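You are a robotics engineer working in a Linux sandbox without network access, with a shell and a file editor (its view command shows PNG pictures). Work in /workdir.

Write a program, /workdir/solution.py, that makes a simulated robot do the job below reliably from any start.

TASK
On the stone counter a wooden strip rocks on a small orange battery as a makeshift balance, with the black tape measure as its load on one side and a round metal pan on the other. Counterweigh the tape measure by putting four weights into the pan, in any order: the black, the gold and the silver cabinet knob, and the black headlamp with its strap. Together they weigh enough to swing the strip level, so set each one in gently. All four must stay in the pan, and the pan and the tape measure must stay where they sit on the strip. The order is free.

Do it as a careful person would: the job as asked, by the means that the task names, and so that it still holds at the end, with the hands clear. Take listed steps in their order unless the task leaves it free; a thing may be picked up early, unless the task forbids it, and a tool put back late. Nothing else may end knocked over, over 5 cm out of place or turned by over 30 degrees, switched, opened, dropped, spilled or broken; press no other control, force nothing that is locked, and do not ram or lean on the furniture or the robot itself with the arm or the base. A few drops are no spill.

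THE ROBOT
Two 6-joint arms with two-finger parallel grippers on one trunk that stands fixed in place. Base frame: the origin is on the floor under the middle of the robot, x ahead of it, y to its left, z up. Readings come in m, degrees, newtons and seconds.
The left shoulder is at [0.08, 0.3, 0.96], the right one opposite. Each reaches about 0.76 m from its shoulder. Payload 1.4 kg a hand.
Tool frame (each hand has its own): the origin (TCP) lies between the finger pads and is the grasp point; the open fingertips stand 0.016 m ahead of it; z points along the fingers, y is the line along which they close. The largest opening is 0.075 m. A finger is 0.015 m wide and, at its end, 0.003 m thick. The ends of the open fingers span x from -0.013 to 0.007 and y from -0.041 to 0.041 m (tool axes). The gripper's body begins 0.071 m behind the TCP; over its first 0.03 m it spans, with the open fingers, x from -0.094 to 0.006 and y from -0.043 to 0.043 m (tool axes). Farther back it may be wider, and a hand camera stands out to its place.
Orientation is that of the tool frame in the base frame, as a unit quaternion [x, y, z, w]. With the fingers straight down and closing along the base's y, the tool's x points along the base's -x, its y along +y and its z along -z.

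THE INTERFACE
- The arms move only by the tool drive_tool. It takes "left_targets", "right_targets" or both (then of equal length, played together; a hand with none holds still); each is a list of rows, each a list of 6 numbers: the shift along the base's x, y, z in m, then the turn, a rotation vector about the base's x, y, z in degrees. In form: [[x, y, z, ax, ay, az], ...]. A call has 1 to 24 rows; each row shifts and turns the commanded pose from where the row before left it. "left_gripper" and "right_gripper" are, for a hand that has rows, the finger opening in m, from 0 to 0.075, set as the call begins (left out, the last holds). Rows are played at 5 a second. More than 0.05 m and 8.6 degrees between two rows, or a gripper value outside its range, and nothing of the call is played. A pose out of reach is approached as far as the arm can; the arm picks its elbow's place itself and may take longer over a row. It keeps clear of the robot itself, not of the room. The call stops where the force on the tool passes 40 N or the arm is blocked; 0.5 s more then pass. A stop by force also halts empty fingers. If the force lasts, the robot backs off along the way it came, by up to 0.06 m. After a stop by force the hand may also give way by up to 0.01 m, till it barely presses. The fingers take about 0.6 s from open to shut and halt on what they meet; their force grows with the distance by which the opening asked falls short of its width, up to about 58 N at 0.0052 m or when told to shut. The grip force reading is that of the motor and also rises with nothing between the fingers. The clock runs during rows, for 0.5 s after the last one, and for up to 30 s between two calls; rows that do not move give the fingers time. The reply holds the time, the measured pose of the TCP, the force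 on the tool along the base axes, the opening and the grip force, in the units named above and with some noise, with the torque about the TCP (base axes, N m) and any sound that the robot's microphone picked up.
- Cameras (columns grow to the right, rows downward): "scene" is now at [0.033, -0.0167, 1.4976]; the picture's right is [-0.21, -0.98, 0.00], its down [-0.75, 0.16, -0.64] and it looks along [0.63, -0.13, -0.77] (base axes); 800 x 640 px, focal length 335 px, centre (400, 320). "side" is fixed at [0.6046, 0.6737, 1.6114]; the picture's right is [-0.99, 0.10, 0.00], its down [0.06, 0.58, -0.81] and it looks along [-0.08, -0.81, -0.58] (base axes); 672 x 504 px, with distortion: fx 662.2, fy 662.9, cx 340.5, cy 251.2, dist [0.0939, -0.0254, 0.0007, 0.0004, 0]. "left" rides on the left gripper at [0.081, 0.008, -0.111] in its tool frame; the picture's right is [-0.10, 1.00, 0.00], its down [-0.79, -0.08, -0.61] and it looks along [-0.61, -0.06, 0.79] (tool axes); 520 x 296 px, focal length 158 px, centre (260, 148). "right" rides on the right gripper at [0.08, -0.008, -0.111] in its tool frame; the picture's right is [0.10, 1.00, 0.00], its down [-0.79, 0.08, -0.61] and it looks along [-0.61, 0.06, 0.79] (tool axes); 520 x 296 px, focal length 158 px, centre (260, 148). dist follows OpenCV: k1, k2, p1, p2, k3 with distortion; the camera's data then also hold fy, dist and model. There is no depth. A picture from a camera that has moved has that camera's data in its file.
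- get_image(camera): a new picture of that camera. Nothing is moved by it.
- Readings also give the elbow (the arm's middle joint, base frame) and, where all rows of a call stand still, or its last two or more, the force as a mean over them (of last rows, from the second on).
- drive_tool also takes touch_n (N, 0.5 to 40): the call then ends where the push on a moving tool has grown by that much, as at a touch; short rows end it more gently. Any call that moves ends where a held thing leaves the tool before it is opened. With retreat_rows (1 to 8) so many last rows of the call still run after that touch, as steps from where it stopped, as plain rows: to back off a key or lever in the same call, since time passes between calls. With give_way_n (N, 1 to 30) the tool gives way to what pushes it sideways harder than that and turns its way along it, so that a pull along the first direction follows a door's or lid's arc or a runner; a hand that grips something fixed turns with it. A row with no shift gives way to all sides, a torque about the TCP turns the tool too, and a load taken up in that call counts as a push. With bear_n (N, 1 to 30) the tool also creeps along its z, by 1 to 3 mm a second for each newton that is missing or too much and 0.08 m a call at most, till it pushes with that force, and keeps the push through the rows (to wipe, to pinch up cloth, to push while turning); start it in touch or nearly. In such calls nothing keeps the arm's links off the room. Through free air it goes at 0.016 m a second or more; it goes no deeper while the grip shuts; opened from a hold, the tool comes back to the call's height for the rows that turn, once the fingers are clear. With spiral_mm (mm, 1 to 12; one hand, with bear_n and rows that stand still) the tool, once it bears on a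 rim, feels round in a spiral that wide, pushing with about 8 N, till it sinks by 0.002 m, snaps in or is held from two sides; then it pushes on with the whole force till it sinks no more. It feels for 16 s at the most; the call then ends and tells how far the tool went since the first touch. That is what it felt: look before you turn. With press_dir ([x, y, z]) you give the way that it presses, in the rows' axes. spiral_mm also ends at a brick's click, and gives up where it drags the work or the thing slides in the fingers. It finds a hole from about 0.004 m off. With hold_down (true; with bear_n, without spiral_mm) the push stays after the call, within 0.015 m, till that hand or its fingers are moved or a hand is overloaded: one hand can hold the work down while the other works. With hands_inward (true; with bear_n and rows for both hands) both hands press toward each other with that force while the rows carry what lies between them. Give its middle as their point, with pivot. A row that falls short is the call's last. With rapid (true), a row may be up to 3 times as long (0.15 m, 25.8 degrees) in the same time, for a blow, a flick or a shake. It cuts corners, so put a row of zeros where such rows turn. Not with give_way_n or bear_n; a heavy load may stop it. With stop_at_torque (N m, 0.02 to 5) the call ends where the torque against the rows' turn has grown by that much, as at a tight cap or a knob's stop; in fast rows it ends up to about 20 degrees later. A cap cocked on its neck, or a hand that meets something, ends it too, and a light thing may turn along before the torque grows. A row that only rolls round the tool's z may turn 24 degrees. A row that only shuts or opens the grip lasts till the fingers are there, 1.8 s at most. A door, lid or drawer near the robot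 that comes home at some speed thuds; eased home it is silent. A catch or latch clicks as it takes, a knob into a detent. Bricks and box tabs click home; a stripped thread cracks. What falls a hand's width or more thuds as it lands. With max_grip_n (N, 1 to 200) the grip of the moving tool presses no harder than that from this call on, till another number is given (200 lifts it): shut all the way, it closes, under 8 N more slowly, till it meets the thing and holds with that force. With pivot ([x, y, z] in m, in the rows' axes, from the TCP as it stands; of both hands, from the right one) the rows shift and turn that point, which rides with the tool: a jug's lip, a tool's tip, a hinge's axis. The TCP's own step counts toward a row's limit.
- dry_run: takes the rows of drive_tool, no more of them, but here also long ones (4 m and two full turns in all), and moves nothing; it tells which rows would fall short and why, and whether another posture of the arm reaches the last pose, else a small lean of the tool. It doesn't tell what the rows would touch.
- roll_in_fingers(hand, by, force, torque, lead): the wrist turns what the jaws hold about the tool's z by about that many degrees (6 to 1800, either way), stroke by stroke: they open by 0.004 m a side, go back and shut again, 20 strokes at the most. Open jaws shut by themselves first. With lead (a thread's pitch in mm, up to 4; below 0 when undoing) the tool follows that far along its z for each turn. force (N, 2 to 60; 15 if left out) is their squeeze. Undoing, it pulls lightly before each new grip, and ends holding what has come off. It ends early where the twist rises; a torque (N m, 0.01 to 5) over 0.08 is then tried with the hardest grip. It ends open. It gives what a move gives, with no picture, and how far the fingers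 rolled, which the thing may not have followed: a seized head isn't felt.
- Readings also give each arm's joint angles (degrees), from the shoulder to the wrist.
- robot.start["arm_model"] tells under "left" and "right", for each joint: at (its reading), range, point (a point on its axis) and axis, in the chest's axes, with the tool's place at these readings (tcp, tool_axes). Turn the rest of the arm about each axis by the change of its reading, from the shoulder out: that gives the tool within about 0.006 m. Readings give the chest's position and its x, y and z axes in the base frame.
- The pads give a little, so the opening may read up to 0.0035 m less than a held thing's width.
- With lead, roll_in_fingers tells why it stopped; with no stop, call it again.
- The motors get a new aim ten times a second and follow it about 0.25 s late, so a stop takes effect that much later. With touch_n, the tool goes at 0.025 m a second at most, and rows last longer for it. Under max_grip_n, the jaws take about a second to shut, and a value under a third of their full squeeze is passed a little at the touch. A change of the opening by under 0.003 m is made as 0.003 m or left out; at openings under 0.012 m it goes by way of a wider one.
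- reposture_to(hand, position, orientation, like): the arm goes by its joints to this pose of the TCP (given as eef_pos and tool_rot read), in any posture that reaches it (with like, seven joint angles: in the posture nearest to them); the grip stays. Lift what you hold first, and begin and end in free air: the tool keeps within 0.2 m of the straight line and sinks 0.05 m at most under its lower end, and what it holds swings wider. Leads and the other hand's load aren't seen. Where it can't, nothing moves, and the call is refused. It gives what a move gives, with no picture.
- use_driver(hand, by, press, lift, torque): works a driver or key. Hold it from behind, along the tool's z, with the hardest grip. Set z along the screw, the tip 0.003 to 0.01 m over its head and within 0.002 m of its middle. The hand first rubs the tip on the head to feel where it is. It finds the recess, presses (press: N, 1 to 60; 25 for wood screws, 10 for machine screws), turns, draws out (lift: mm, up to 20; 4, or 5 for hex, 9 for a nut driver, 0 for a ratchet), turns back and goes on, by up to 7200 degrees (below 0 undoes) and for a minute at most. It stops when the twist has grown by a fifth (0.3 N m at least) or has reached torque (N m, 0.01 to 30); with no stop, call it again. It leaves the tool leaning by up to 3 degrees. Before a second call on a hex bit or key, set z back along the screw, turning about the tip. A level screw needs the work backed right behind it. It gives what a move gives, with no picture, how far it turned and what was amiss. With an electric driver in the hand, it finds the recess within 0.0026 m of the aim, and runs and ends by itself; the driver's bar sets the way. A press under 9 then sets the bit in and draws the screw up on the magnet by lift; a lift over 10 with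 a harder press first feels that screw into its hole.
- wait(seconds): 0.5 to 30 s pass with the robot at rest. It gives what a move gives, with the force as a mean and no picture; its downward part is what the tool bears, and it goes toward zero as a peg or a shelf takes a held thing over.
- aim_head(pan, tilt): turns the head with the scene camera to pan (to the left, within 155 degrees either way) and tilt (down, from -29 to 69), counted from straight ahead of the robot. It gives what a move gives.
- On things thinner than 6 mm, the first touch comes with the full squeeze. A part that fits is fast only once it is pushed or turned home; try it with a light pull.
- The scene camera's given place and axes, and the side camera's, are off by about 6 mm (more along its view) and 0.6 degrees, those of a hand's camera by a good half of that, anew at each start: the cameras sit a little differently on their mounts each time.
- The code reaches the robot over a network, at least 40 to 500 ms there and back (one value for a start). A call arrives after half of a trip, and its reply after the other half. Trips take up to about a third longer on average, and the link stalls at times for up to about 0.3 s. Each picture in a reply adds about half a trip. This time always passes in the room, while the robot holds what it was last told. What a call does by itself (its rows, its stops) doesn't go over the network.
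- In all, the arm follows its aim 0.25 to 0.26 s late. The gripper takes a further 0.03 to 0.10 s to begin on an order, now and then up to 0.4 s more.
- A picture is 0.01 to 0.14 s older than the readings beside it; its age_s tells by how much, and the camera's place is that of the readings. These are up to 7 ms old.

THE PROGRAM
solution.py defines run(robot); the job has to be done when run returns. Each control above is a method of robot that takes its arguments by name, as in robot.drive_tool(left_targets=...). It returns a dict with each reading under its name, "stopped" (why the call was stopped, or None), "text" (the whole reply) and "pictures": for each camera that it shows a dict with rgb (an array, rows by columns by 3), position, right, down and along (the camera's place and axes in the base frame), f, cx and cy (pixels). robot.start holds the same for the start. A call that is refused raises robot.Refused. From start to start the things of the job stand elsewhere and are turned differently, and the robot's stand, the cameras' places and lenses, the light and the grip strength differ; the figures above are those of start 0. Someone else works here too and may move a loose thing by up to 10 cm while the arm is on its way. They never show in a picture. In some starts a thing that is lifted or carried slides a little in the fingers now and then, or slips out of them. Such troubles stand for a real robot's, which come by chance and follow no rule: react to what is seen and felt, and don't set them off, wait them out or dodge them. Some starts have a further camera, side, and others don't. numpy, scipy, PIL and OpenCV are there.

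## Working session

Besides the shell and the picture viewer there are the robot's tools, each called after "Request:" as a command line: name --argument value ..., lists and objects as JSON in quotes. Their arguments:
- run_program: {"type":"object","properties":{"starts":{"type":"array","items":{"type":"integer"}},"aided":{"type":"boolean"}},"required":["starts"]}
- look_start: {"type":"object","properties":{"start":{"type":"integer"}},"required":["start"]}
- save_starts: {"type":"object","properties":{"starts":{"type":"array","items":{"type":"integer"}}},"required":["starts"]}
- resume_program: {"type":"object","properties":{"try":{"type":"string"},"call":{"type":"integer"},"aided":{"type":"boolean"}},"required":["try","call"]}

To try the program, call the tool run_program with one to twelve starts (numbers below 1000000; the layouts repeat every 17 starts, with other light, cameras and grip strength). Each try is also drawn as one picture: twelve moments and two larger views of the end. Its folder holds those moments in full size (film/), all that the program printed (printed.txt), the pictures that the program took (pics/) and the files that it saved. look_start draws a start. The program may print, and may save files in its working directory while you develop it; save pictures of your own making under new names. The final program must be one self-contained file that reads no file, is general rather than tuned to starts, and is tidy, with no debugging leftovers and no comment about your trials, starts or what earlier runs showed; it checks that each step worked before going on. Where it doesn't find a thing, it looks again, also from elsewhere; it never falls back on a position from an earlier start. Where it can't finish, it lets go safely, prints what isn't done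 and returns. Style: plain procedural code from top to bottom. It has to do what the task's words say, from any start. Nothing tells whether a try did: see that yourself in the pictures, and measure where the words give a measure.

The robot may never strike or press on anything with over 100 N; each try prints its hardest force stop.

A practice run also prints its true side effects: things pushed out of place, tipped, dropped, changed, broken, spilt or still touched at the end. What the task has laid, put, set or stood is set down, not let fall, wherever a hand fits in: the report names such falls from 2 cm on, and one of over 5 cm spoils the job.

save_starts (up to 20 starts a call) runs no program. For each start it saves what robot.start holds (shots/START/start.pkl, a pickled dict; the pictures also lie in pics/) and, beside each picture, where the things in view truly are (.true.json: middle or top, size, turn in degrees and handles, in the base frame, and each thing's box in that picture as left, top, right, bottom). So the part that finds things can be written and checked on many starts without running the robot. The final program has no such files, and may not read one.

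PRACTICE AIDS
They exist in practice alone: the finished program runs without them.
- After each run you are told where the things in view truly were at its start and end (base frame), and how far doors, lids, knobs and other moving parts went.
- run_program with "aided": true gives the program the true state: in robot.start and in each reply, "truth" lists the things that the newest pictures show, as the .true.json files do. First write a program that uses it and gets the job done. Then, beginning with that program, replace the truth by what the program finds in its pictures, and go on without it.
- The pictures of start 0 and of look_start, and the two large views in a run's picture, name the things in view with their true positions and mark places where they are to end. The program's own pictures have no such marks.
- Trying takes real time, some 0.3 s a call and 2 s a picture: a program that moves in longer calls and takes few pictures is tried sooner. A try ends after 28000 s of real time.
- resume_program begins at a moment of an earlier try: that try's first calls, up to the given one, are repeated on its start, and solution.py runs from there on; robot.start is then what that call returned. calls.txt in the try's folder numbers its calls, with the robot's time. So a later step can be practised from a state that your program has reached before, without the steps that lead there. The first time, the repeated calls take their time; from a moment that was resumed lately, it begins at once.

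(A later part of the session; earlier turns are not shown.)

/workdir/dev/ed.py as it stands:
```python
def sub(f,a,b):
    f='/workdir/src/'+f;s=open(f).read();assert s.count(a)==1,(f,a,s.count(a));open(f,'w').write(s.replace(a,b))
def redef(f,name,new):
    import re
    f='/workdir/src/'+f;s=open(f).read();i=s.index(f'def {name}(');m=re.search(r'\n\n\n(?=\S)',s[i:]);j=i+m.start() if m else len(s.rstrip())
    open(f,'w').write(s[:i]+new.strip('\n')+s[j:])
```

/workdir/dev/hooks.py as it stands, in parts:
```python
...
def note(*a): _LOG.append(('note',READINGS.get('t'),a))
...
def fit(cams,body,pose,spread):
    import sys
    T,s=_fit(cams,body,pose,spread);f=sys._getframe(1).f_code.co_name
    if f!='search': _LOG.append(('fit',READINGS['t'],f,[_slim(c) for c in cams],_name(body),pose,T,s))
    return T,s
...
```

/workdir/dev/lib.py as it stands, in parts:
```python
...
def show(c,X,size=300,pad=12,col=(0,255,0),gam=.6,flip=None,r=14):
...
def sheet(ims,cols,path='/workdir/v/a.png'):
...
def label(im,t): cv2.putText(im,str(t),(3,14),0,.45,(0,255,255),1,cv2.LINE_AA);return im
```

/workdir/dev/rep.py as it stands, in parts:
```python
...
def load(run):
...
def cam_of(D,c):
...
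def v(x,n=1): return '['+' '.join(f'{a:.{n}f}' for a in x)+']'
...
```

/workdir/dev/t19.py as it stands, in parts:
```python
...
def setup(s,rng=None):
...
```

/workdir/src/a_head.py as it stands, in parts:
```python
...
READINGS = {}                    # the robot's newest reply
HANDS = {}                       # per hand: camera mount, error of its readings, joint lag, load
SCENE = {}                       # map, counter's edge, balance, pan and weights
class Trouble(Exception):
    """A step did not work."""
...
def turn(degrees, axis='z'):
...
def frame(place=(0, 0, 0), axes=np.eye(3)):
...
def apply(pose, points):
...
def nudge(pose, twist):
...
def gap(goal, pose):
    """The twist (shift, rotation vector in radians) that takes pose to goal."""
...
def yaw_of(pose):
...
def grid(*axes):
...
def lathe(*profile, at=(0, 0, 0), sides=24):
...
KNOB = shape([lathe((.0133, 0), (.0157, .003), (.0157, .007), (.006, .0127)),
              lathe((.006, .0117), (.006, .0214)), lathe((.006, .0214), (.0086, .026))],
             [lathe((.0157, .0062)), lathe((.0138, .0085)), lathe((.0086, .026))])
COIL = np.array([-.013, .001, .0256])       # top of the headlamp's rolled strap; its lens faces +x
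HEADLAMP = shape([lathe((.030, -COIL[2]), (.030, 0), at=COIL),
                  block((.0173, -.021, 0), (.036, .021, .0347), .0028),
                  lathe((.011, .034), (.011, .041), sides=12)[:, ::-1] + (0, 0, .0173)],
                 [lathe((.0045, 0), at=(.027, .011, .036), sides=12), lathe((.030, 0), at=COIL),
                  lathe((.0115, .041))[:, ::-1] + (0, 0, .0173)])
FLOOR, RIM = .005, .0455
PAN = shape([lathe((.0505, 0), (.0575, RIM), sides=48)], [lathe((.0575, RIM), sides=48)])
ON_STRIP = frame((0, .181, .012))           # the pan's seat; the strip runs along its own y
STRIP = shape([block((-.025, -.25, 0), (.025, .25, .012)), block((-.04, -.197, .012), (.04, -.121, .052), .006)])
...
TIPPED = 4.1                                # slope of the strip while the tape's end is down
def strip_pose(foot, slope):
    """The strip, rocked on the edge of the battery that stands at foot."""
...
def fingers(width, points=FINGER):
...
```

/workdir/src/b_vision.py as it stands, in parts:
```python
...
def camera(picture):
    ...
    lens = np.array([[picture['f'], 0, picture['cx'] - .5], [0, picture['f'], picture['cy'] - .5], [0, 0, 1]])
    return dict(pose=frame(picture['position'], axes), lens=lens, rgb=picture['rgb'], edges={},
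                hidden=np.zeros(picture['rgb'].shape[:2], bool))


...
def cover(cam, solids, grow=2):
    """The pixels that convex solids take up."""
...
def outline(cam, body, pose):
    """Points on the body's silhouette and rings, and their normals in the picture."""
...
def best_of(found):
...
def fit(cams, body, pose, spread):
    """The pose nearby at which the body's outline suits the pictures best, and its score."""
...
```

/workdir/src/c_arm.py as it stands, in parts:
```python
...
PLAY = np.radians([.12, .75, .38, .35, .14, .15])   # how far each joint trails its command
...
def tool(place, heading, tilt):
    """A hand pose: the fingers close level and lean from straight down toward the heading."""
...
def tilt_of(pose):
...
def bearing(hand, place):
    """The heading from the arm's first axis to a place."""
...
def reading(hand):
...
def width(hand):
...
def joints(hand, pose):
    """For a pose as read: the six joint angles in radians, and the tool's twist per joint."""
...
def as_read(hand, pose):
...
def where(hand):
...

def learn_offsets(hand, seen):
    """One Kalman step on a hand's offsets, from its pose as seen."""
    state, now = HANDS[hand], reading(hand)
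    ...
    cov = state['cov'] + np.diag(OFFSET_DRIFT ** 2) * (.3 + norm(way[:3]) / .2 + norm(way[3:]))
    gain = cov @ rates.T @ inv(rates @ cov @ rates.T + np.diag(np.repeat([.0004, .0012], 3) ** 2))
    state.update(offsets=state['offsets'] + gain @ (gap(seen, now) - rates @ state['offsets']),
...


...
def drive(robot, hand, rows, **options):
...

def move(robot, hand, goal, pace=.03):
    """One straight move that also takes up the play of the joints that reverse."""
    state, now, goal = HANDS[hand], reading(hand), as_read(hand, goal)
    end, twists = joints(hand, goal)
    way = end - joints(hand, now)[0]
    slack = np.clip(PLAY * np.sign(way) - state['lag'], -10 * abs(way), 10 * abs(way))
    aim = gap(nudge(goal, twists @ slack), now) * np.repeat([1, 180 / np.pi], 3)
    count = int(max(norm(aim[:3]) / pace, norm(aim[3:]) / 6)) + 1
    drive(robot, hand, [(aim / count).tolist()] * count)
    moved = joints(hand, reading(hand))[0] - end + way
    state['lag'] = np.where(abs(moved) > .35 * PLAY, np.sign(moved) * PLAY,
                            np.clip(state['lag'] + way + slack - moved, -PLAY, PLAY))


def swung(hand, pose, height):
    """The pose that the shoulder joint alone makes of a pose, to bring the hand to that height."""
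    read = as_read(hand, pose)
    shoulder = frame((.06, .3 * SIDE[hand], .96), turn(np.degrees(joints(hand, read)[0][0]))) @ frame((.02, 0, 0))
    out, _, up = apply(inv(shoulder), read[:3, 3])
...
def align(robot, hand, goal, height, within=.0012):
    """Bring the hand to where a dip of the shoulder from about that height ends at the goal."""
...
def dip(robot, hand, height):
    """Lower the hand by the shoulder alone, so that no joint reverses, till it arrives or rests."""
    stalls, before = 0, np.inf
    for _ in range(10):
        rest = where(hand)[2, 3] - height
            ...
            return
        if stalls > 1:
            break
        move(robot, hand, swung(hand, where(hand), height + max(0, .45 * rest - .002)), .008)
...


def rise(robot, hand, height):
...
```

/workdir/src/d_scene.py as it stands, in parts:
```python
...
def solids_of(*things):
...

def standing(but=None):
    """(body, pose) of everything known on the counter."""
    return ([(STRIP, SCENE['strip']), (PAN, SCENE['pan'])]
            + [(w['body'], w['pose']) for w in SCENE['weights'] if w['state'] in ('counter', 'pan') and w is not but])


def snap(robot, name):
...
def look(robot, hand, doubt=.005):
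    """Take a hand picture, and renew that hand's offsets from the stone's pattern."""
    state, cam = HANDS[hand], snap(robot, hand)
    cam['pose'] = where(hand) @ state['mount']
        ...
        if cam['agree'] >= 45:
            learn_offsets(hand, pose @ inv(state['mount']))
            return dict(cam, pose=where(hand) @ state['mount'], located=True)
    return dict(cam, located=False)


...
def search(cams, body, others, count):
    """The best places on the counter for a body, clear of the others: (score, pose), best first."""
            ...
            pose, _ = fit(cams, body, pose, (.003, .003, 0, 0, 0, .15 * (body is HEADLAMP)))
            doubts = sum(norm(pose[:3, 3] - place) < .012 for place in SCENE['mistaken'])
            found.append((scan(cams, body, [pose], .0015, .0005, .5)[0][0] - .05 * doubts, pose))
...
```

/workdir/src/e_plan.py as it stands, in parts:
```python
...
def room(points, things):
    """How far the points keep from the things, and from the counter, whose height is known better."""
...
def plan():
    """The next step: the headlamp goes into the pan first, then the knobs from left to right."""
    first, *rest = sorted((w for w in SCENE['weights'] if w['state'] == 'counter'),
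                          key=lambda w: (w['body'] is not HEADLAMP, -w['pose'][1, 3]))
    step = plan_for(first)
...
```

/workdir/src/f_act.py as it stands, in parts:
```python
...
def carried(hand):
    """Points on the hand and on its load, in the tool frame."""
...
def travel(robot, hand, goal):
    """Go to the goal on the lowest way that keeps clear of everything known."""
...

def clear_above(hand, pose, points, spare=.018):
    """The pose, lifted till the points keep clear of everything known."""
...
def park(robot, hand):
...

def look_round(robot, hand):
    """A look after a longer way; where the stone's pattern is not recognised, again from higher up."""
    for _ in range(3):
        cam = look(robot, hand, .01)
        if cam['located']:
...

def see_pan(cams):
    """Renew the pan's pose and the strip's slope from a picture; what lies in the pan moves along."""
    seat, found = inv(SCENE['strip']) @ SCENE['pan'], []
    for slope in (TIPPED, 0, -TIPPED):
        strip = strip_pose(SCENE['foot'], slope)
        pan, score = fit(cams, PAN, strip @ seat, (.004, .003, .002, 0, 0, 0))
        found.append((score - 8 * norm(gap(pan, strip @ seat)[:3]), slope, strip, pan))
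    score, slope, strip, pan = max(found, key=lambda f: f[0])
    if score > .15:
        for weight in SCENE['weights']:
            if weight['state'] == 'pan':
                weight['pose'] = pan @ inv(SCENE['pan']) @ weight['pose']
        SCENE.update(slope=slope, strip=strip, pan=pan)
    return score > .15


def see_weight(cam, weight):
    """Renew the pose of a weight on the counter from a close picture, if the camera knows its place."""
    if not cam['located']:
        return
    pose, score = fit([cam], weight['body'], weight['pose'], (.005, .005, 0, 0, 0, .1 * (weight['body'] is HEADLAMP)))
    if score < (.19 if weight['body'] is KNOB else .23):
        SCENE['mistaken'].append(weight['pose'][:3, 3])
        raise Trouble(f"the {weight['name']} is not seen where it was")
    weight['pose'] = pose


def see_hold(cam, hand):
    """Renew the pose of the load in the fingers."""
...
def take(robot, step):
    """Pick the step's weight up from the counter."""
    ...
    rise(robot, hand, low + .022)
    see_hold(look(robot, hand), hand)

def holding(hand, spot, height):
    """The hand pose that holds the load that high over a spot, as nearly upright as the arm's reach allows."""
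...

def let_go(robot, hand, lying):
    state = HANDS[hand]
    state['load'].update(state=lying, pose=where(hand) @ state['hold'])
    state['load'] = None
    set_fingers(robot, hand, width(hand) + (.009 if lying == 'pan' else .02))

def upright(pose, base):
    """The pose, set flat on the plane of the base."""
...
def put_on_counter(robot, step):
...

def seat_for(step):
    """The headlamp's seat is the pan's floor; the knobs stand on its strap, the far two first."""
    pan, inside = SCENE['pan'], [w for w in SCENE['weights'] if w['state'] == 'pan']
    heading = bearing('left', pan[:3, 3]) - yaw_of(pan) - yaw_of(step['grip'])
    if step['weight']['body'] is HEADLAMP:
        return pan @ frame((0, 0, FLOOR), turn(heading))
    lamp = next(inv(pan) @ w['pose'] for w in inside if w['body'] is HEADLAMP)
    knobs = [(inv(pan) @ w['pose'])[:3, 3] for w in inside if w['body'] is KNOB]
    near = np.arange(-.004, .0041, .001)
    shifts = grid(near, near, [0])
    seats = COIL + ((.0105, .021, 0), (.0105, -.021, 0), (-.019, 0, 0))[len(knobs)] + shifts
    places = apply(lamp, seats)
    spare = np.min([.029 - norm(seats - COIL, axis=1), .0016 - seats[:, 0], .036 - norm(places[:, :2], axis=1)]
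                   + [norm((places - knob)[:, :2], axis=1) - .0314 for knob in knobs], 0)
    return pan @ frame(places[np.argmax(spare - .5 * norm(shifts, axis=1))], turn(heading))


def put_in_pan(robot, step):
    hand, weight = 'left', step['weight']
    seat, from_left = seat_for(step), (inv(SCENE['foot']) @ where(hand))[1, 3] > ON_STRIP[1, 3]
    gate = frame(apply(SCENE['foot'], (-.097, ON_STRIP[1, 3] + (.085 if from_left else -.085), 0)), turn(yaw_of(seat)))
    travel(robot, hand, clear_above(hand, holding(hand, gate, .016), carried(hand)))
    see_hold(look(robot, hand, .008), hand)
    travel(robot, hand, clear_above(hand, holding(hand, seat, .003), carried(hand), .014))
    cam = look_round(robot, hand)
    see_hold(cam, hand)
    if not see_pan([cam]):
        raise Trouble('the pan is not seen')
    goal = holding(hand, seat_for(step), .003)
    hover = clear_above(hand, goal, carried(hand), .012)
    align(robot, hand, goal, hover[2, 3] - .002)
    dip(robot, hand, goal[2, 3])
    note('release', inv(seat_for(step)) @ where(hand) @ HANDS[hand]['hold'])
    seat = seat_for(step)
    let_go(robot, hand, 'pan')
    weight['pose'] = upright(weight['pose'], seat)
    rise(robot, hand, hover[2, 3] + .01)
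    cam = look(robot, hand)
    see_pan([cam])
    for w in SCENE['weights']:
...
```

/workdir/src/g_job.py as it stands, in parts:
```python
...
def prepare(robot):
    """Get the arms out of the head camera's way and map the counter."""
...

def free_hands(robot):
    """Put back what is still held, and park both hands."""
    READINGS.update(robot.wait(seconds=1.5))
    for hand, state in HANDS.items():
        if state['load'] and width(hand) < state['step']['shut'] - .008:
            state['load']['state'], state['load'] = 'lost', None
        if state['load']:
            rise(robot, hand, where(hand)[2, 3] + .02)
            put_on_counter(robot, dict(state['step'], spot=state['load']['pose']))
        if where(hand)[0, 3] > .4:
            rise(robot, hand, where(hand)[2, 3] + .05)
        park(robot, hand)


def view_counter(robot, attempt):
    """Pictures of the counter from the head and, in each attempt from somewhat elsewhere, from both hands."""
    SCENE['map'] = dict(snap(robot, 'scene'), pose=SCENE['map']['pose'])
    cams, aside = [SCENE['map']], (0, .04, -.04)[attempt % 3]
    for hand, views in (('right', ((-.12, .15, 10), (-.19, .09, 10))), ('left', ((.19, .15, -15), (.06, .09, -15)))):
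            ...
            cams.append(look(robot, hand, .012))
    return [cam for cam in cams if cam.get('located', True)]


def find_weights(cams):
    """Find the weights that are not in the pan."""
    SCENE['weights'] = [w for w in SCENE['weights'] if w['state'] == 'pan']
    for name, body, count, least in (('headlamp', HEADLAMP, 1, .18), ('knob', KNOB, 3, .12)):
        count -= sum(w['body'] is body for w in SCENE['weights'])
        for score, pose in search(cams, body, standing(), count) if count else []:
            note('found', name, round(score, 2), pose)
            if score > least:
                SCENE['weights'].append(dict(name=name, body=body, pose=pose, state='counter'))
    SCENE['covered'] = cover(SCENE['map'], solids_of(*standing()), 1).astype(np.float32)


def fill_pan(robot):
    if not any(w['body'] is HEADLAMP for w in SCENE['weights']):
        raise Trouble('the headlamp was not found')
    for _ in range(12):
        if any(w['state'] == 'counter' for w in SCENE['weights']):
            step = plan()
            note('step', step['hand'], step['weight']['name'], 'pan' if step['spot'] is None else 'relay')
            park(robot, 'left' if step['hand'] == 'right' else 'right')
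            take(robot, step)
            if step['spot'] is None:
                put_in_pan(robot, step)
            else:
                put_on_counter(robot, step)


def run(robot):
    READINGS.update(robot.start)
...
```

```bash
cd /workdir; python3 - <<'E'
exec(open('/workdir/dev/ed.py').read())
sub('a_head.py',"COIL = np.array([-.013, .001, .0256])  ","COIL = np.array([-.0125, 0, .026])     ")
sub('a_head.py',"lathe((.030, -COIL[2]), (.030, 0), at=COIL)","lathe((.031, -COIL[2]), (.031, 0), at=COIL)")
sub('a_head.py',"lathe((.030, 0), at=COIL),\n","lathe((.031, 0), at=COIL),\n")
sub('c_arm.py','''def learn_offsets(hand, seen):
    """One Kalman step on a hand's offsets, from its pose as seen."""''','''def learn_offsets(hand, seen, doubts):
    """One Kalman step on a hand's offsets, from its pose as seen with these doubts in place and turn."""''')
sub('c_arm.py',"np.repeat([.0004, .0012], 3)","np.repeat(doubts, 3)")
sub('d_scene.py',"learn_offsets(hand, pose @ inv(state['mount']))","learn_offsets(hand, pose @ inv(state['mount']), (.0004, .0012))")
sub('d_scene.py',"state, cam = HANDS[hand], snap(robot, hand)","state, cam = HANDS[hand], dict(snap(robot, hand), hand=hand)")
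sub('b_vision.py',"rgb=picture['rgb'], edges={},","rgb=picture['rgb'], edges={}, located=True,")
sub('d_scene.py',"return dict(cam, pose=where(hand) @ state['mount'], located=True)","return dict(cam, pose=where(hand) @ state['mount'])")
sub('g_job.py',"if cam.get('located', True)]","if cam['located']]")
redef('c_arm.py','move','''
def move(robot, hand, goal, pace=.03):
    """One straight move that also takes up the play of the joints that reverse."""
    state, now, goal = HANDS[hand], reading(hand), as_read(hand, goal)
    path = np.array([joints(hand, nudge(now, gap(goal, now) * part))[0] for part in np.linspace(0, 1, 9)])
    steps, lag = np.diff(path, axis=0), state['lag']
    for _ in range(10):
        slack, lag = lag - state['lag'], state['lag']
        for step in steps:
            lag = np.clip(lag + step + slack / len(steps), -PLAY, PLAY)
    aim = gap(nudge(goal, joints(hand, goal)[1] @ (lag - state['lag'])), now) * np.repeat([1, 180 / np.pi], 3)
    count = int(max(norm(aim[:3]) / pace, norm(aim[3:]) / 6)) + 1
    drive(robot, hand, [(aim / count).tolist()] * count)
    end = joints(hand, reading(hand))[0]
    moved = end - path[0]
    one_way = (abs(moved) > .35 * PLAY) & (abs(steps).sum(0) < abs(steps.sum(0)) + .2 * PLAY)
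    state['lag'] = np.where(one_way, np.sign(moved) * PLAY, np.clip(lag + path[-1] - end, -PLAY, PLAY))
''')
sub('c_arm.py',"    stalls, before = 0, np.inf\n","    stalls, before, end = 0, np.inf, swung(hand, where(hand), height)\n")
sub('c_arm.py',"        if stalls > 1:\n","        if stalls > 1 or norm(gap(end, swung(hand, where(hand), height))[:2]) > .008:\n")
sub('d_scene.py',"doubts = sum(norm(pose[:3, 3] - place) < .012 for place in SCENE['mistaken'])","doubts = sum(norm(pose[:3, 3] - place) < .012 for place in SCENE['mistaken'] if body is KNOB)")
redef('f_act.py','look_round','''
def measure(cams, body, pose, spread):
    """Fit a thing; where a hand camera saw too little stone to find its place, the thing is its landmark."""
    if cams[0]['located']:
        return fit(cams, body, pose, spread)
    seen, score = fit(cams, body, pose, (.006, .005, .003, *spread[3:]))
    shift, hand = frame(gap(pose, seen)[:3]), cams[0]['hand']
    if score > SEEN:
        learn_offsets(hand, shift @ where(hand), (.0005, 1))
    return shift @ seen, score
''')
sub('f_act.py',"def measure(","SEEN = .19                       # least score of a close fit\n\n\ndef measure(")
redef('f_act.py','see_pan','''
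def see_pan(cams):
    """Renew the pan's pose and the strip's slope; what lies in the pan moves along."""
    seat, found = inv(SCENE['strip']) @ SCENE['pan'], []
    for slope in (TIPPED, 0, -TIPPED) if len(cams) > 1 else [SCENE['slope']]:
        pan, score = measure(cams, PAN, strip_pose(SCENE['foot'], slope) @ seat, (.004, .003, .002, 0, 0, 0))
        found.append(((slope, pan), score - 4 * norm(gap(pan, strip_pose(SCENE['foot'], slope) @ seat)[:3])))
    (slope, pan), score = best_of(found)
    if score < SEEN:
        raise Trouble('the pan is not seen where it was')
    for weight in lying('pan'):
        weight['pose'] = pan @ inv(SCENE['pan']) @ weight['pose']
    SCENE.update(slope=slope, strip=strip_pose(SCENE['foot'], slope), pan=pan)
''')
redef('f_act.py','see_weight','''
def see_weight(cam, weight):
    """Renew the pose of a weight on the counter from a close picture."""
    spread = (.005, .005, 0, 0, 0, .1 * (weight['body'] is HEADLAMP))
    pose, score = measure([cam], weight['body'], weight['pose'], spread)
    if score < SEEN:
        SCENE['mistaken'].append(weight['pose'][:3, 3])
        raise Trouble(f"the {weight['name']} is not seen where it was")
    weight['pose'] = pose
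''')
redef('f_act.py','see_hold','''
def see_hold(cam):
    """Renew the pose of the load in the fingers."""
    state = HANDS[cam['hand']]
    body, level = state['load']['body'], tool((0, 0, 0), 0, tilt_of(inv(state['hold'])))
    pose, score = fit([dict(cam, pose=level @ state['mount'], hidden=cam['fingers'])], body, level @ state['hold'],
                      (.002, .001, .003) + ((.03, .08, .03) if body is HEADLAMP else (0, 0, 0)))
    if score > SEEN:
        state['hold'] = inv(level) @ pose
''')
sub('d_scene.py','''def standing(but=None):
    """(body, pose) of everything known on the counter."""
    return ([(STRIP, SCENE['strip']), (PAN, SCENE['pan'])]
            + [(w['body'], w['pose']) for w in SCENE['weights'] if w['state'] in ('counter', 'pan') and w is not but])
''','''def lying(state, body=None):
    """The weights, or those of one kind, that are on the 'counter' or in the 'pan'."""
    return [w for w in SCENE['weights'] if w['state'] == state and (body is None or w['body'] is body)]


def standing(but=None):
    """(body, pose) of everything known on the counter."""
    return ([(STRIP, SCENE['strip']), (PAN, SCENE['pan'])]
            + [(w['body'], w['pose']) for w in lying('counter') + lying('pan') if w is not but])
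''')
sub('e_plan.py','''sorted((w for w in SCENE['weights'] if w['state'] == 'counter'),
                          key=lambda''','''sorted(lying('counter'), key=lambda''')
s=open('/workdir/src/f_act.py').read()
s=s.replace('look_round(robot, hand)','look(robot, hand, .01)').replace('see_hold(look(robot, hand), hand)','see_hold(look(robot, hand))').replace('see_hold(look(robot, hand, .01), hand)','see_hold(look(robot, hand, .01))').replace('def let_go(robot, hand, lying)','def let_go(robot, hand, place)').replace('state=lying,','state=place,').replace("if lying == 'pan'","if place == 'pan'")
open('/workdir/src/f_act.py','w').write(s)
redef('f_act.py','seat_for','''
def seat_for(step):
    """The headlamp's seat is the pan's floor; the knobs stand on its strap, the far two first."""
    pan = SCENE['pan']
    axes = turn(bearing('left', pan[:3, 3]) - yaw_of(pan) - yaw_of(step['grip']))
    if step['weight']['body'] is HEADLAMP:
        return pan @ frame((0, 0, FLOOR), axes)
    span = np.arange(-.028, .0281, .001)
    seats = grid(span, span, [0])
    places = apply(inv(pan) @ lying('pan', HEADLAMP)[0]['pose'], COIL + seats)
    spare = [.029 - norm(seats, axis=1), .0141 - seats[:, 0], .036 - norm(places[:, :2], axis=1)]
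    spare += [norm((places - (inv(pan) @ w['pose'])[:3, 3])[:, :2], axis=1) - .0314 for w in lying('pan', KNOB)]
    unwanted = np.minimum(norm(abs(seats) - (.0105, .021, 0), axis=1) + (seats[:, 0] < 0) + .001 * (seats[:, 1] < 0),
                          norm(seats - (-.0195, 0, 0), axis=1) + .012)
    return pan @ frame(places[np.argmax(np.min(spare, 0).clip(None, .004) - .5 * unwanted)], axes)
''')
redef('f_act.py','put_in_pan','''
def put_in_pan(robot, step):
    """Carry the load low to the pan's side, over the rim, and down onto its seat."""
    hand, weight = 'left', step['weight']
    seat, from_left = seat_for(step), (inv(SCENE['foot']) @ where(hand))[1, 3] > ON_STRIP[1, 3]
    gate = frame(apply(SCENE['foot'], (-.097, ON_STRIP[1, 3] + (.085 if from_left else -.085), 0)), turn(yaw_of(seat)))
    travel(robot, hand, clear_above(hand, holding(hand, gate, .016), .018))
    see_hold(look(robot, hand, .008))
    travel(robot, hand, clear_above(hand, holding(hand, seat, .003), .014))
    cam = look(robot, hand, .008)
    see_hold(cam)
    see_pan([cam])
    seat = seat_for(step)
    goal = holding(hand, seat, .003)
    hover = clear_above(hand, goal, .012)
    align(robot, hand, goal, hover[2, 3] - .002)
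    dip(robot, hand, goal[2, 3])
    note('release', inv(seat) @ where(hand) @ HANDS[hand]['hold'])
    let_go(robot, hand, 'pan')
    weight['pose'] = upright(weight['pose'], seat)
    rise(robot, hand, hover[2, 3] + .01)
''')
redef('f_act.py','clear_above','''
def clear_above(hand, pose, spare):
    """The pose, lifted till the hand and its load keep that far from everything known."""
    while room(apply(pose, carried(hand)), standing()) < spare:
        pose = swung(hand, pose, pose[2, 3] + .004)
    return pose
''')
redef('g_job.py','free_hands','''
def free_hands(robot):
    """Put back what is still held, and park both hands.  What slipped out over the pan lies in it."""
    READINGS.update(robot.wait(seconds=1.5))
    for hand, state in HANDS.items():
        weight = state['load']
        if weight and width(hand) < state['step']['shut'] - .008:
            floor = SCENE['pan'] @ frame((0, 0, FLOOR + COIL[2] * (weight['body'] is KNOB)))
            pose = upright(where(hand) @ state['hold'], floor)
            weight.update(pose=pose, state='pan' if norm(gap(pose, floor)[:2]) < .05 else 'lost')
            state['load'] = None
        elif weight:
            rise(robot, hand, where(hand)[2, 3] + .02)
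            put_on_counter(robot, dict(state['step'], spot=weight['pose']))
        if where(hand)[0, 3] > .4:
            rise(robot, hand, where(hand)[2, 3] + .05)
        park(robot, hand)
''')
redef('g_job.py','find_weights','''
def find_weights(cams):
    """Find the weights on the counter.  One more than expected counts only if it is seen clearly."""
    SCENE['weights'] = lying('pan')
    for name, body, total in (('headlamp', HEADLAMP, 1), ('knob', KNOB, 3)):
        for score, pose in search(cams, body, standing(), total):
            expected = len(lying('pan', body) + lying('counter', body)) < total
            note('found', name, round(score, 2), expected, pose)
            if score > (.15 if expected and SCENE['slope'] == TIPPED else .24):
                if not expected:
                    lying('pan', body)[-1]['state'] = 'lost'
                SCENE['weights'].append(dict(name=name, body=body, pose=pose, state='counter'))
    SCENE['covered'] = cover(SCENE['map'], solids_of(*standing()), 1).astype(np.float32)
''')
redef('g_job.py','fill_pan','''
def fill_pan(robot):
    if not lying('counter', HEADLAMP) + lying('pan', HEADLAMP):
        raise Trouble('the headlamp was not found')
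    for _ in range(12):
        if not lying('counter'):
            return
        step = plan()
        note('step', step['hand'], step['weight']['name'], 'pan' if step['spot'] is None else 'relay')
        park(robot, 'left' if step['hand'] == 'right' else 'right')
        take(robot, step)
        if step['spot'] is None:
            put_in_pan(robot, step)
        else:
            put_on_counter(robot, step)
''')
redef('g_job.py','run','''
def give_up(robot):
    for _ in range(3):
        try:
            free_hands(robot)
            break
        except (Trouble, robot.Refused) as trouble:
            print(f'While letting go: {trouble}.')
    print(f"Not done: the strip was not seen level; {len(lying('pan'))} of the 4 weights were set into the pan.")


def run(robot):
    READINGS.update(robot.start)
    for attempt in range(14):
        try:
            if SCENE:
                free_hands(robot)
            else:
                prepare(robot)
            cams = view_counter(robot, attempt)
            note('survey', len(cams))
            see_pan(cams)
            find_weights(cams)
            if SCENE['slope'] < TIPPED and lying('pan') and not lying('counter'):
                free_hands(robot)
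                print('Done: the weights are in the pan and the strip has swung level.')
                return
            fill_pan(robot)
        except (Trouble, robot.Refused) as trouble:
            note('TROUBLE', str(trouble))
            print(f"{READINGS['t']:.0f} {trouble}")
    if SCENE:
        give_up(robot)
    else:
        print('Not done: the balance was not found, and no weight was moved.')
''')
sub('../dev/hooks.py',"    if f!='search':","    if f=='measure': f=sys._getframe(2).f_code.co_name\n    if f!='search':")
E
dev/build.sh dev/hooks.py; python3 -m pyflakes solution.py 2>&1 | head -5; python3 - <<'E'
exec(open('/workdir/dev/t19.py').read().split("if __name__")[0])
setup(1);W=SCENE['weights'];L=lying('counter',HEADLAMP)[0];L['pose']=seat_for(dict(weight=L,grip=np.eye(4)));L['state']='pan'
for w in lying('counter',KNOB):
    w['pose']=seat_for(dict(weight=w,grip=np.eye(4)));w['state']='pan';print((inv(L['pose'])@w['pose'])[:3,3]-COIL)
E
for r in 015_start2[3-8] 015_start33; do for d in runs/$r; do python3 dev/rep.py $(basename $d) 0 999 note | awk '/found knob/{printf "%s ",$5} /found headlamp/{printf "H%s ",$5}'; echo; done; done 2>/dev/null | head; for d in runs/015_*; do python3 dev/rep.py $(basename $d) 0 999 note | awk '/found knob/{printf "%s ",$5} /found headlamp/{printf "H%s ",$5}' | cut -c1-150; done
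```

```text
1098 solution.py
python3.13: No module named pyflakes
[0.01  0.021 0.   ]
[ 0.01  -0.021  0.   ]
[-0.019  0.     0.   ]
H0.33 0.39 0.36 0.3 H0.34 0.39 0.35 0.31 
H0.33 0.38 0.35 0.31 H0.27 0.38 0.37 0.31 
H0.34 0.37 0.35 0.3 H0.34 0.38 0.36 0.31 0.37 0.36 0.3 
H0.29 0.36 0.34 0.24 H0.36 0.36 0.36 0.25 H0.28 0.37 0.36 0.28 
H0.36 0.34 0.34 0.29 
H0.32 0.34 0.22 0.21 H0.32 0.36 0.26 0.25 H0.31 0.35 0.24 0.22 
H0.33 0.39 0.36 0.3 H0.34 0.39 0.35 0.31 
H0.33 0.38 0.35 0.31 H0.27 0.38 0.37 0.31 
H0.34 0.37 0.35 0.3 H0.34 0.38 0.36 0.31 0.37 0.36 0.3 
H0.29 0.36 0.34 0.24 H0.36 0.36 0.36 0.25 H0.28 0.37 0.36 0.28 
H0.36 0.34 0.34 0.29 
H0.35 0.37 0.35 0.3 H0.34 0.34 0.33 0.32 H0.41 0.35 0.35 0.32 H0.34 0.36 0.34 0.32 H0.32 0.36 0.36 0.33 H0.34 0.34 0.33 0.31 H0.34 0.37 0.35 0.31 H0.3
H0.32 0.34 0.22 0.21 H0.32 0.36 0.26 0.25 H0.31 0.35 0.24 0.22 
H0.33 0.37 0.33 0.26 H0.28 0.36 0.32 0.29 H0.37 0.36 0.33 0.27 H0.37 0.37 0.33 0.27 H0.31 0.36 0.32 0.29 H0.29 0.36 0.33 0.28 H0.27 0.36 0.32 0.31 H0.
```

Request:
run_program --starts '[29,34,24,33,30,32]' --aided true

```text
start 29: the program ran to its end; ended at 659 s after 324 calls; force stops 0; side effects: none; picture: runs/016_start29/film.png
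truly, at the start (base frame, m): cabinet knob middle [0.634, -0.125, 0.928], turned 15.0 degrees; drain pan middle [0.71, 0.1, 0.98], turned -90.0 degrees; cabinet knob middle [0.634, -0.189, 0.928], turned 74.0 degrees; cabinet knob middle [0.599, -0.309, 0.928], turned 13.0 degrees; headlamp middle [0.618, 0.002, 0.933], turned -83.0 degrees; tape measure middle [0.71, -0.24, 0.953], turned -90.0 degrees; cap nut middle [0.772, 0.337, 0.919], turned -90.0 degrees; nine volt battery middle [0.71, -0.08, 0.923], turned 0.0 degrees; marked trim strip middle [0.71, -0.081, 0.939], turned -90.0 degrees; cap nut middle [0.781, 0.314, 0.919], turned -90.0 degrees
truly, at the end (base frame, m): cabinet knob middle [0.709, 0.123, 0.989], turned 40.0 degrees; drain pan middle [0.707, 0.103, 0.968], turned -90.0 degrees; cabinet knob middle [0.694, 0.086, 0.988], turned 99.0 degrees; cabinet knob middle [0.676, 0.112, 0.989], turned 47.0 degrees; headlamp middle [0.704, 0.101, 0.968], turned 69.0 degrees; tape measure middle [0.71, -0.239, 0.962], turned -90.0 degrees
480 the hand does not settle round the knob
Done: the weights are in the pan and the strip has swung level.

start 34: the program ran to its end; ended at 393 s after 192 calls; force stops 0; side effects: none; picture: runs/016_start34/film.png
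truly, at the start (base frame, m): cabinet knob middle [0.583, -0.084, 0.928], turned 121.0 degrees; drain pan middle [0.71, 0.1, 0.98], turned -90.0 degrees; cabinet knob middle [0.599, -0.151, 0.928], turned -164.0 degrees; cabinet knob middle [0.61, -0.317, 0.928], turned -93.0 degrees; headlamp middle [0.588, 0.037, 0.933], turned 112.0 degrees; tape measure middle [0.71, -0.24, 0.953], turned -90.0 degrees; cap nut middle [0.772, 0.337, 0.919], turned -90.0 degrees; nine volt battery middle [0.71, -0.08, 0.923], turned 0.0 degrees; marked trim strip middle [0.71, -0.081, 0.939], turned -90.0 degrees; cap nut middle [0.781, 0.314, 0.919], turned -90.0 degrees
truly, at the end (base frame, m): cabinet knob middle [0.711, 0.127, 0.989], turned 136.0 degrees; drain pan middle [0.71, 0.102, 0.968], turned -90.0 degrees; cabinet knob middle [0.705, 0.085, 0.988], turned -137.0 degrees; cabinet knob middle [0.683, 0.112, 0.989], turned -58.0 degrees; headlamp middle [0.705, 0.103, 0.968], turned 69.0 degrees; tape measure middle [0.71, -0.239, 0.962], turned -90.0 degrees
Done: the weights are in the pan and the strip has swung level.

start 24: the program ran to its end; ended at 344 s after 177 calls; force stops 0; side effects: none; picture: runs/016_start24/film.png
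truly, at the start (base frame, m): cabinet knob middle [0.556, -0.008, 0.928], turned -167.0 degrees; drain pan middle [0.66, 0.15, 0.98], turned -90.0 degrees; cabinet knob middle [0.514, -0.123, 0.928], turned 76.0 degrees; cabinet knob middle [0.55, -0.18, 0.928], turned 78.0 degrees; headlamp middle [0.557, 0.06, 0.933], turned -90.0 degrees; tape measure middle [0.66, -0.19, 0.953], turned -90.0 degrees; cap nut middle [0.722, 0.387, 0.919], turned -90.0 degrees; cap nut middle [0.731, 0.364, 0.919], turned -90.0 degrees; nine volt battery middle [0.66, -0.03, 0.923], turned 0.0 degrees; marked trim strip middle [0.66, -0.031, 0.939], turned -90.0 degrees; lamp bracket middle [0.801, 0.326, 0.935], turned -70.0 degrees
truly, at the end (base frame, m): cabinet knob middle [0.662, 0.171, 0.988], turned -150.0 degrees; drain pan middle [0.661, 0.152, 0.968], turned -90.0 degrees; cabinet knob middle [0.654, 0.132, 0.988], turned 102.0 degrees; cabinet knob middle [0.634, 0.157, 0.988], turned 105.0 degrees; headlamp middle [0.657, 0.152, 0.967], turned 79.0 degrees; tape measure middle [0.66, -0.189, 0.963], turned -90.0 degrees; cap nut middle [0.722, 0.387, 0.919], turned -90.0 degrees
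Done: the weights are in the pan and the strip has swung level.

start 33: the program ran to its end; ended at 622 s after 278 calls; force stops 0; side effects: none; picture: runs/016_start33/film.png
truly, at the start (base frame, m): cabinet knob middle [0.647, -0.146, 0.928], turned 83.0 degrees; drain pan middle [0.71, 0.1, 0.98], turned -90.0 degrees; cabinet knob middle [0.582, -0.212, 0.928], turned 31.0 degrees; cabinet knob middle [0.625, -0.324, 0.928], turned 44.0 degrees; headlamp middle [0.612, -0.058, 0.933], turned -6.0 degrees; tape measure middle [0.71, -0.24, 0.953], turned -90.0 degrees; cap nut middle [0.772, 0.337, 0.919], turned -90.0 degrees; cap nut middle [0.781, 0.314, 0.919], turned -90.0 degrees; nine volt battery middle [0.71, -0.08, 0.923], turned 0.0 degrees; marked trim strip middle [0.71, -0.081, 0.939], turned -90.0 degrees
truly, at the end (base frame, m): cabinet knob middle [0.712, 0.126, 0.989], turned 95.0 degrees; drain pan middle [0.71, 0.102, 0.968], turned -90.0 degrees; cabinet knob middle [0.697, 0.083, 0.988], turned 56.0 degrees; cabinet knob middle [0.681, 0.111, 0.989], turned 78.0 degrees; headlamp middle [0.706, 0.105, 0.968], turned 73.0 degrees; tape measure middle [0.71, -0.239, 0.962], turned -90.0 degrees
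truly, parts that move: pliers handle turns from 0 (shut) to 30 (open) degrees: 0 at the start, 0 to 0 on the way, 0 at the end
Done: the weights are in the pan and the strip has swung level.

start 30: the program ran to its end; ended at 392 s after 206 calls; force stops 0; side effects: none; picture: runs/016_start30/film.png
truly, at the start (base frame, m): cabinet knob middle [0.598, -0.085, 0.928], turned -149.0 degrees; drain pan middle [0.66, 0.1, 0.98], turned -90.0 degrees; cabinet knob middle [0.525, -0.191, 0.928], turned 63.0 degrees; cabinet knob middle [0.592, -0.28, 0.928], turned -114.0 degrees; headlamp middle [0.542, -0.003, 0.933], turned -92.0 degrees; tape measure middle [0.66, -0.24, 0.953], turned -90.0 degrees; cap nut middle [0.722, 0.337, 0.919], turned -90.0 degrees; cap nut middle [0.731, 0.314, 0.919], turned -90.0 degrees; nine volt battery middle [0.66, -0.08, 0.923], turned 0.0 degrees; marked trim strip middle [0.66, -0.081, 0.939], turned -90.0 degrees; lamp bracket middle [0.801, 0.276, 0.935], turned -70.0 degrees
truly, at the end (base frame, m): cabinet knob middle [0.668, 0.124, 0.989], turned -149.0 degrees; drain pan middle [0.66, 0.102, 0.968], turned -90.0 degrees; cabinet knob middle [0.652, 0.085, 0.988], turned 95.0 degrees; cabinet knob middle [0.635, 0.112, 0.989], turned -72.0 degrees; headlamp middle [0.656, 0.103, 0.968], turned 72.0 degrees; tape measure middle [0.66, -0.239, 0.962], turned -90.0 degrees
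truly, parts that move: pliers handle turns from 0 (shut) to 30 (open) degrees: 0 at the start, 0 to 0 on the way, 0 at the end
Done: the weights are in the pan and the strip has swung level.

start 32: the program ran to its end; ended at 405 s after 215 calls; force stops 0; side effects: none; picture: runs/016_start32/film.png
truly, at the start (base frame, m): cabinet knob middle [0.572, -0.07, 0.928], turned 55.0 degrees; drain pan middle [0.66, 0.15, 0.98], turned -90.0 degrees; cabinet knob middle [0.529, -0.145, 0.928], turned -116.0 degrees; cabinet knob middle [0.593, -0.204, 0.928], turned -7.0 degrees; headlamp middle [0.561, 0.008, 0.933], turned -94.0 degrees; tape measure middle [0.66, -0.19, 0.953], turned -90.0 degrees; cap nut middle [0.722, 0.387, 0.919], turned -90.0 degrees; cap nut middle [0.731, 0.364, 0.919], turned -90.0 degrees; nine volt battery middle [0.66, -0.03, 0.923], turned 0.0 degrees; marked trim strip middle [0.66, -0.031, 0.939], turned -90.0 degrees; lamp bracket middle [0.801, 0.326, 0.935], turned -70.0 degrees
truly, at the end (base frame, m): cabinet knob middle [0.662, 0.176, 0.989], turned 71.0 degrees; drain pan middle [0.659, 0.152, 0.968], turned -89.0 degrees; cabinet knob middle [0.651, 0.134, 0.988], turned -88.0 degrees; cabinet knob middle [0.634, 0.16, 0.989], turned 40.0 degrees; headlamp middle [0.654, 0.153, 0.968], turned 77.0 degrees; tape measure middle [0.66, -0.189, 0.962], turned -90.0 degrees
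truly, parts that move: pliers handle turns from 0 (shut) to 30 (open) degrees: 0 at the start, 0 to 0 on the way, 0 at the end
Done: the weights are in the pan and the strip has swung level.
```

```bash
cd /workdir; cp -r src /tmp/src_016; cat > dev/sum.py <<'E'
exec(open('/workdir/dev/rep.py').read().split("if __name__")[0])
for d in sorted(glob.glob(f'/workdir/runs/{sys.argv[1]}/log.pkl')):
    run=d.split('/')[-2];D=load(run);L=D['log'];N=[(e[1],e[2]) for e in L if e[0]=='note']
    rel=np.array([gap(a[1],np.eye(4))[:3]*1e3 for t,a in N if a[0]=='release']+[[0,0,3]]);miss=np.array([a[1] for t,a in N if a[0]=='miss']+[[0,0,0]])
    sc=lambda f,b:min([e[7] for e in L if e[0]=='fit' and e[2]==f and e[4]==b and len(e[3])==1]+[1])
    true=[a[2] for t,a in N if a[0]=='found' and a[3]];false=[a[2] for t,a in N if a[0]=='found' and not a[3]]
    sl=[e[7]-4*norm(gap(e[6],e[5])[:3]) for e in L if e[0]=='fit' and e[2]=='see_pan' and len(e[3])>1]
    sl=[sorted(sl[i:i+3])[::-1] for i in range(0,len(sl),3)]
    pan=np.array([t['centre'][:2]+[t['yaw']/1e3] for e in L if e[0]=='truth' for t in e[3] if t['name']=='drain pan']+[[0,0,0]])*1e3;pan=pan[:-1] if len(pan)>1 else pan
    un=[e[3]['agree']<45 for e in L if e[0]=='look']
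    print(run[4:],''.join(a[1][0].upper()+(a[2][0] if a[3]=='pan' else a[2][0]+'~') for t,a in N if a[0]=='step'),f'rel xy{norm(rel[:,:2],axis=1).max():.1f} z{rel[:,2].min():.1f}..{rel[:,2].max():.1f} miss',v(abs(miss).max(0)),
      f"fit k{sc('see_weight','KNOB'):.2f} h{sc('see_weight','HEADLAMP'):.2f} p{sc('see_pan','PAN'):.2f} found {min(true+[1]):.2f}/{max(false+[0]):.2f} slope {min([s[0] for s in sl]+[1]):.2f}+{min([s[0]-s[1] for s in sl]+[1]):.2f} pan",v(abs(pan-pan[0]).max(0),0),f'unloc {sum(un)}/{len(un)}',[f'{t:.0f} {a[1][-42:]}' for t,a in N if a[0]=='TROUBLE'])
E
python3 dev/sum.py "016_*"; python3 dev/rep.py 016_start29 435 482 "look fit note" | cut -c1-110
```

```text
start24 Lh~Lh~LhLkLkLk rel xy2.4 z1.8..3.8 miss [2.2 2.0 1.5] fit k0.30 h0.28 p0.34 found 0.29/0.16 slope 0.33+0.07 pan [1 2 0] unloc 2/44 []
start29 Lh~Lh~LhRk~LkRk~LkRk~LkLk rel xy2.8 z1.7..6.2 miss [10.3 3.2 4.0] fit k0.23 h0.25 p0.37 found 0.31/0.18 slope 0.31+0.06 pan [3 3 0] unloc 13/79 ['480 the hand does not settle round the knob']
start30 Lh~Lh~LhLkLkRk~Lk rel xy3.8 z0.8..4.5 miss [3.2 2.4 2.5] fit k0.30 h0.29 p0.45 found 0.26/0.19 slope 0.33+0.09 pan [0 2 0] unloc 2/50 []
start32 Lh~Lh~LhLkLkRk~Lk rel xy2.9 z1.3..4.4 miss [3.0 2.9 5.0] fit k0.26 h0.30 p0.41 found 0.26/0.18 slope 0.35+0.09 pan [1 2 1] unloc 3/50 []
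start33 Rh~Lh~LhRk~LkRk~LkRk~Lk rel xy1.4 z1.0..5.8 miss [11.7 2.8 6.3] fit k0.24 h0.31 p0.36 found 0.21/0.18 slope 0.32+0.06 pan [0 2 0] unloc 12/66 []
start34 LhLkLkRk~Lk rel xy2.4 z1.5..10.2 miss [8.3 2.6 19.1] fit k0.22 h0.30 p0.35 found 0.26/0.15 slope 0.31+0.05 pan [0 2 0] unloc 10/44 []
436 look r 279 [-0.3 0.7 -1.2 0.0 0.1 0.1] at [623 -75 986] h19 t50 w36.6
436   fit see_weight KNOB 0.33 [-0.4 0.2 0.0 0.0 0.0 0.0]
436 NOTE step left knob pan
448 look l 60 [1.8 1.7 -0.2 0.0 0.4 -0.3] at [621 -69 1007] h-32 t71 w39.6
448   fit see_weight KNOB 0.23 [0.5 0.7 0.0 0.0 0.0 0.0]
451 look l 80 [-1.6 -0.1 0.0 0.0 -0.3 0.3] at [623 -73 989] h-31 t72 w39.6
451   fit see_weight KNOB 0.36 [-0.4 -0.7 0.0 0.0 0.0 0.0]
457 look l 0 [0.0 0.0 0.0 0.0 0.0 0.0] at [621 -71 944] h-31 t67 w39.6
457   fit see_weight KNOB 0.26 [11.3 -4.7 2.4 0.0 0.0 0.0]
457 NOTE miss [9.8 1.5 1.6]
461 look l 80 [5.1 -5.3 2.4 -0.0 -0.3 0.1] at [627 -76 990] h-31 t71 w39.6
461   fit see_weight KNOB 0.34 [-1.8 1.3 0.0 0.0 0.0 0.0]
467 look l 0 [0.0 0.0 0.0 0.0 0.0 0.0] at [619 -68 944] h-31 t67 w39.6
467   fit see_weight KNOB 0.26 [3.9 -3.7 2.0 0.0 0.0 0.0]
467 NOTE miss [ 5.1 -1.9  1.5]
471 look l 73 [4.0 -1.0 1.7 -0.1 0.0 0.1] at [625 -72 990] h-31 t71 w39.6
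471   fit see_weight KNOB 0.35 [0.5 -0.7 0.0 0.0 0.0 0.0]
477 look l 0 [0.0 0.0 0.0 0.0 0.0 0.0] at [621 -69 945] h-31 t67 w39.6
477   fit see_weight KNOB 0.28 [8.2 -4.9 2.9 0.0 0.0 0.0]
477 NOTE miss [ 7.3 -1.4  0.7]
480 NOTE TROUBLE the hand does not settle round the knob
```

```bash
cd /workdir; cat > dev/t36.py <<'E'
exec(open('/workdir/dev/rep.py').read().split("if __name__")[0])
ims=[]
for d in sorted(glob.glob(f'/workdir/runs/{sys.argv[1]}/log.pkl')):
    run=d.split('/')[-2];D=load(run);L=D['log'];out=[]
    for e in L:
        if e[0]=='look': lk=e
        if e[0]=='fit' and len(e[3])==1 and e[2]!='see_hold' and not e[3][0]['located']:
            c=cam_of(D,e[3][0]);g=turn(-yaw_of(lk[5]))@gap(e[6],e[5])[:3]*1e3
            out.append(f'{e[1]:.0f}{e[4][0]}{e[7]:.2f}'+v(g,0))
            if norm(g)>5: ims.append(label(show(c,outline(c,globals()[e[4]],e[6])[0],250,r=10,pad=10),f"{run[-2:]} {e[1]:.0f} s{e[7]:.2f} {v(g,0)}"))
    print(run[-2:],' '.join(out))
sheet(ims[:15],5)
E
python3 dev/t36.py "016_*"; python3 dev/rep.py 016_start34 0 400 "note" | grep -e miss -e release
```

```text
24 223K0.32[3 0 0] 260K0.34[0 0 1]
29 161H0.25[1 -0 0] 178P0.41[-4 -2 1] 254K0.33[-7 0 -1] 258K0.40[5 0 2] 265K0.33[13 -2 2] 276K0.33[0 2 0] 368K0.30[-4 0 1] 457K0.26[12 2 2] 467K0.26[5 -1 2] 477K0.28[10 0 3] 554K0.26[7 -1 2] 564K0.24[7 -2 2]
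30 224K0.43[-1 0 1] 309K0.39[-1 3 0]
32 196K0.39[3 0 -1] 235K0.38[0 -1 0] 321K0.38[-3 0 1]
33 114H0.34[-6 1 3] 172H0.32[-2 0 0] 181H0.54[4 -1 2] 194H0.47[13 -4 5] 198H0.36[-9 6 -4] 206H0.56[-3 2 -1] 223P0.45[2 0 2] 303K0.38[2 -3 -3] 314K0.40[-0 2 0] 414K0.36[-2 2 -0] 506K0.26[1 -2 -2] 518K0.28[-0 -0 1]
34 84H0.40[6 -2 2] 94H0.38[1 2 1] 111P0.38[-0 -1 1] 131K0.36[-1 2 -1] 137K0.35[6 1 1] 182K0.35[9 -2 2] 195K0.24[8 -1 4] 208K0.37[-3 2 0] 301K0.28[0 -0 2]
84 NOTE miss [ 6.5 -0.6  2.1]
94 NOTE miss [-0.5  2.6  0.2]
118 NOTE release [0.3 1.1 10.2 -0.3 -6.4 0.6]
137 NOTE miss [ 3.9 -1.4  0.8]
160 NOTE release [-0.1 0.7 2.0 -1.1 -2.0 -0.0]
182 NOTE miss [ 8.3 -2.5  4.3]
195 NOTE miss [ 7.3 -1.2 19.1]
208 NOTE miss [-1.7  1.3 -0.3]
230 NOTE release [1.8 -1.7 1.8 -0.5 -0.7 0.3]
257 NOTE miss [ 0.3  0.1 -3.5]
301 NOTE miss [-1.   1.9  1.4]
322 NOTE release [1.2 0.5 1.5 0.5 0.2 0.1]
```

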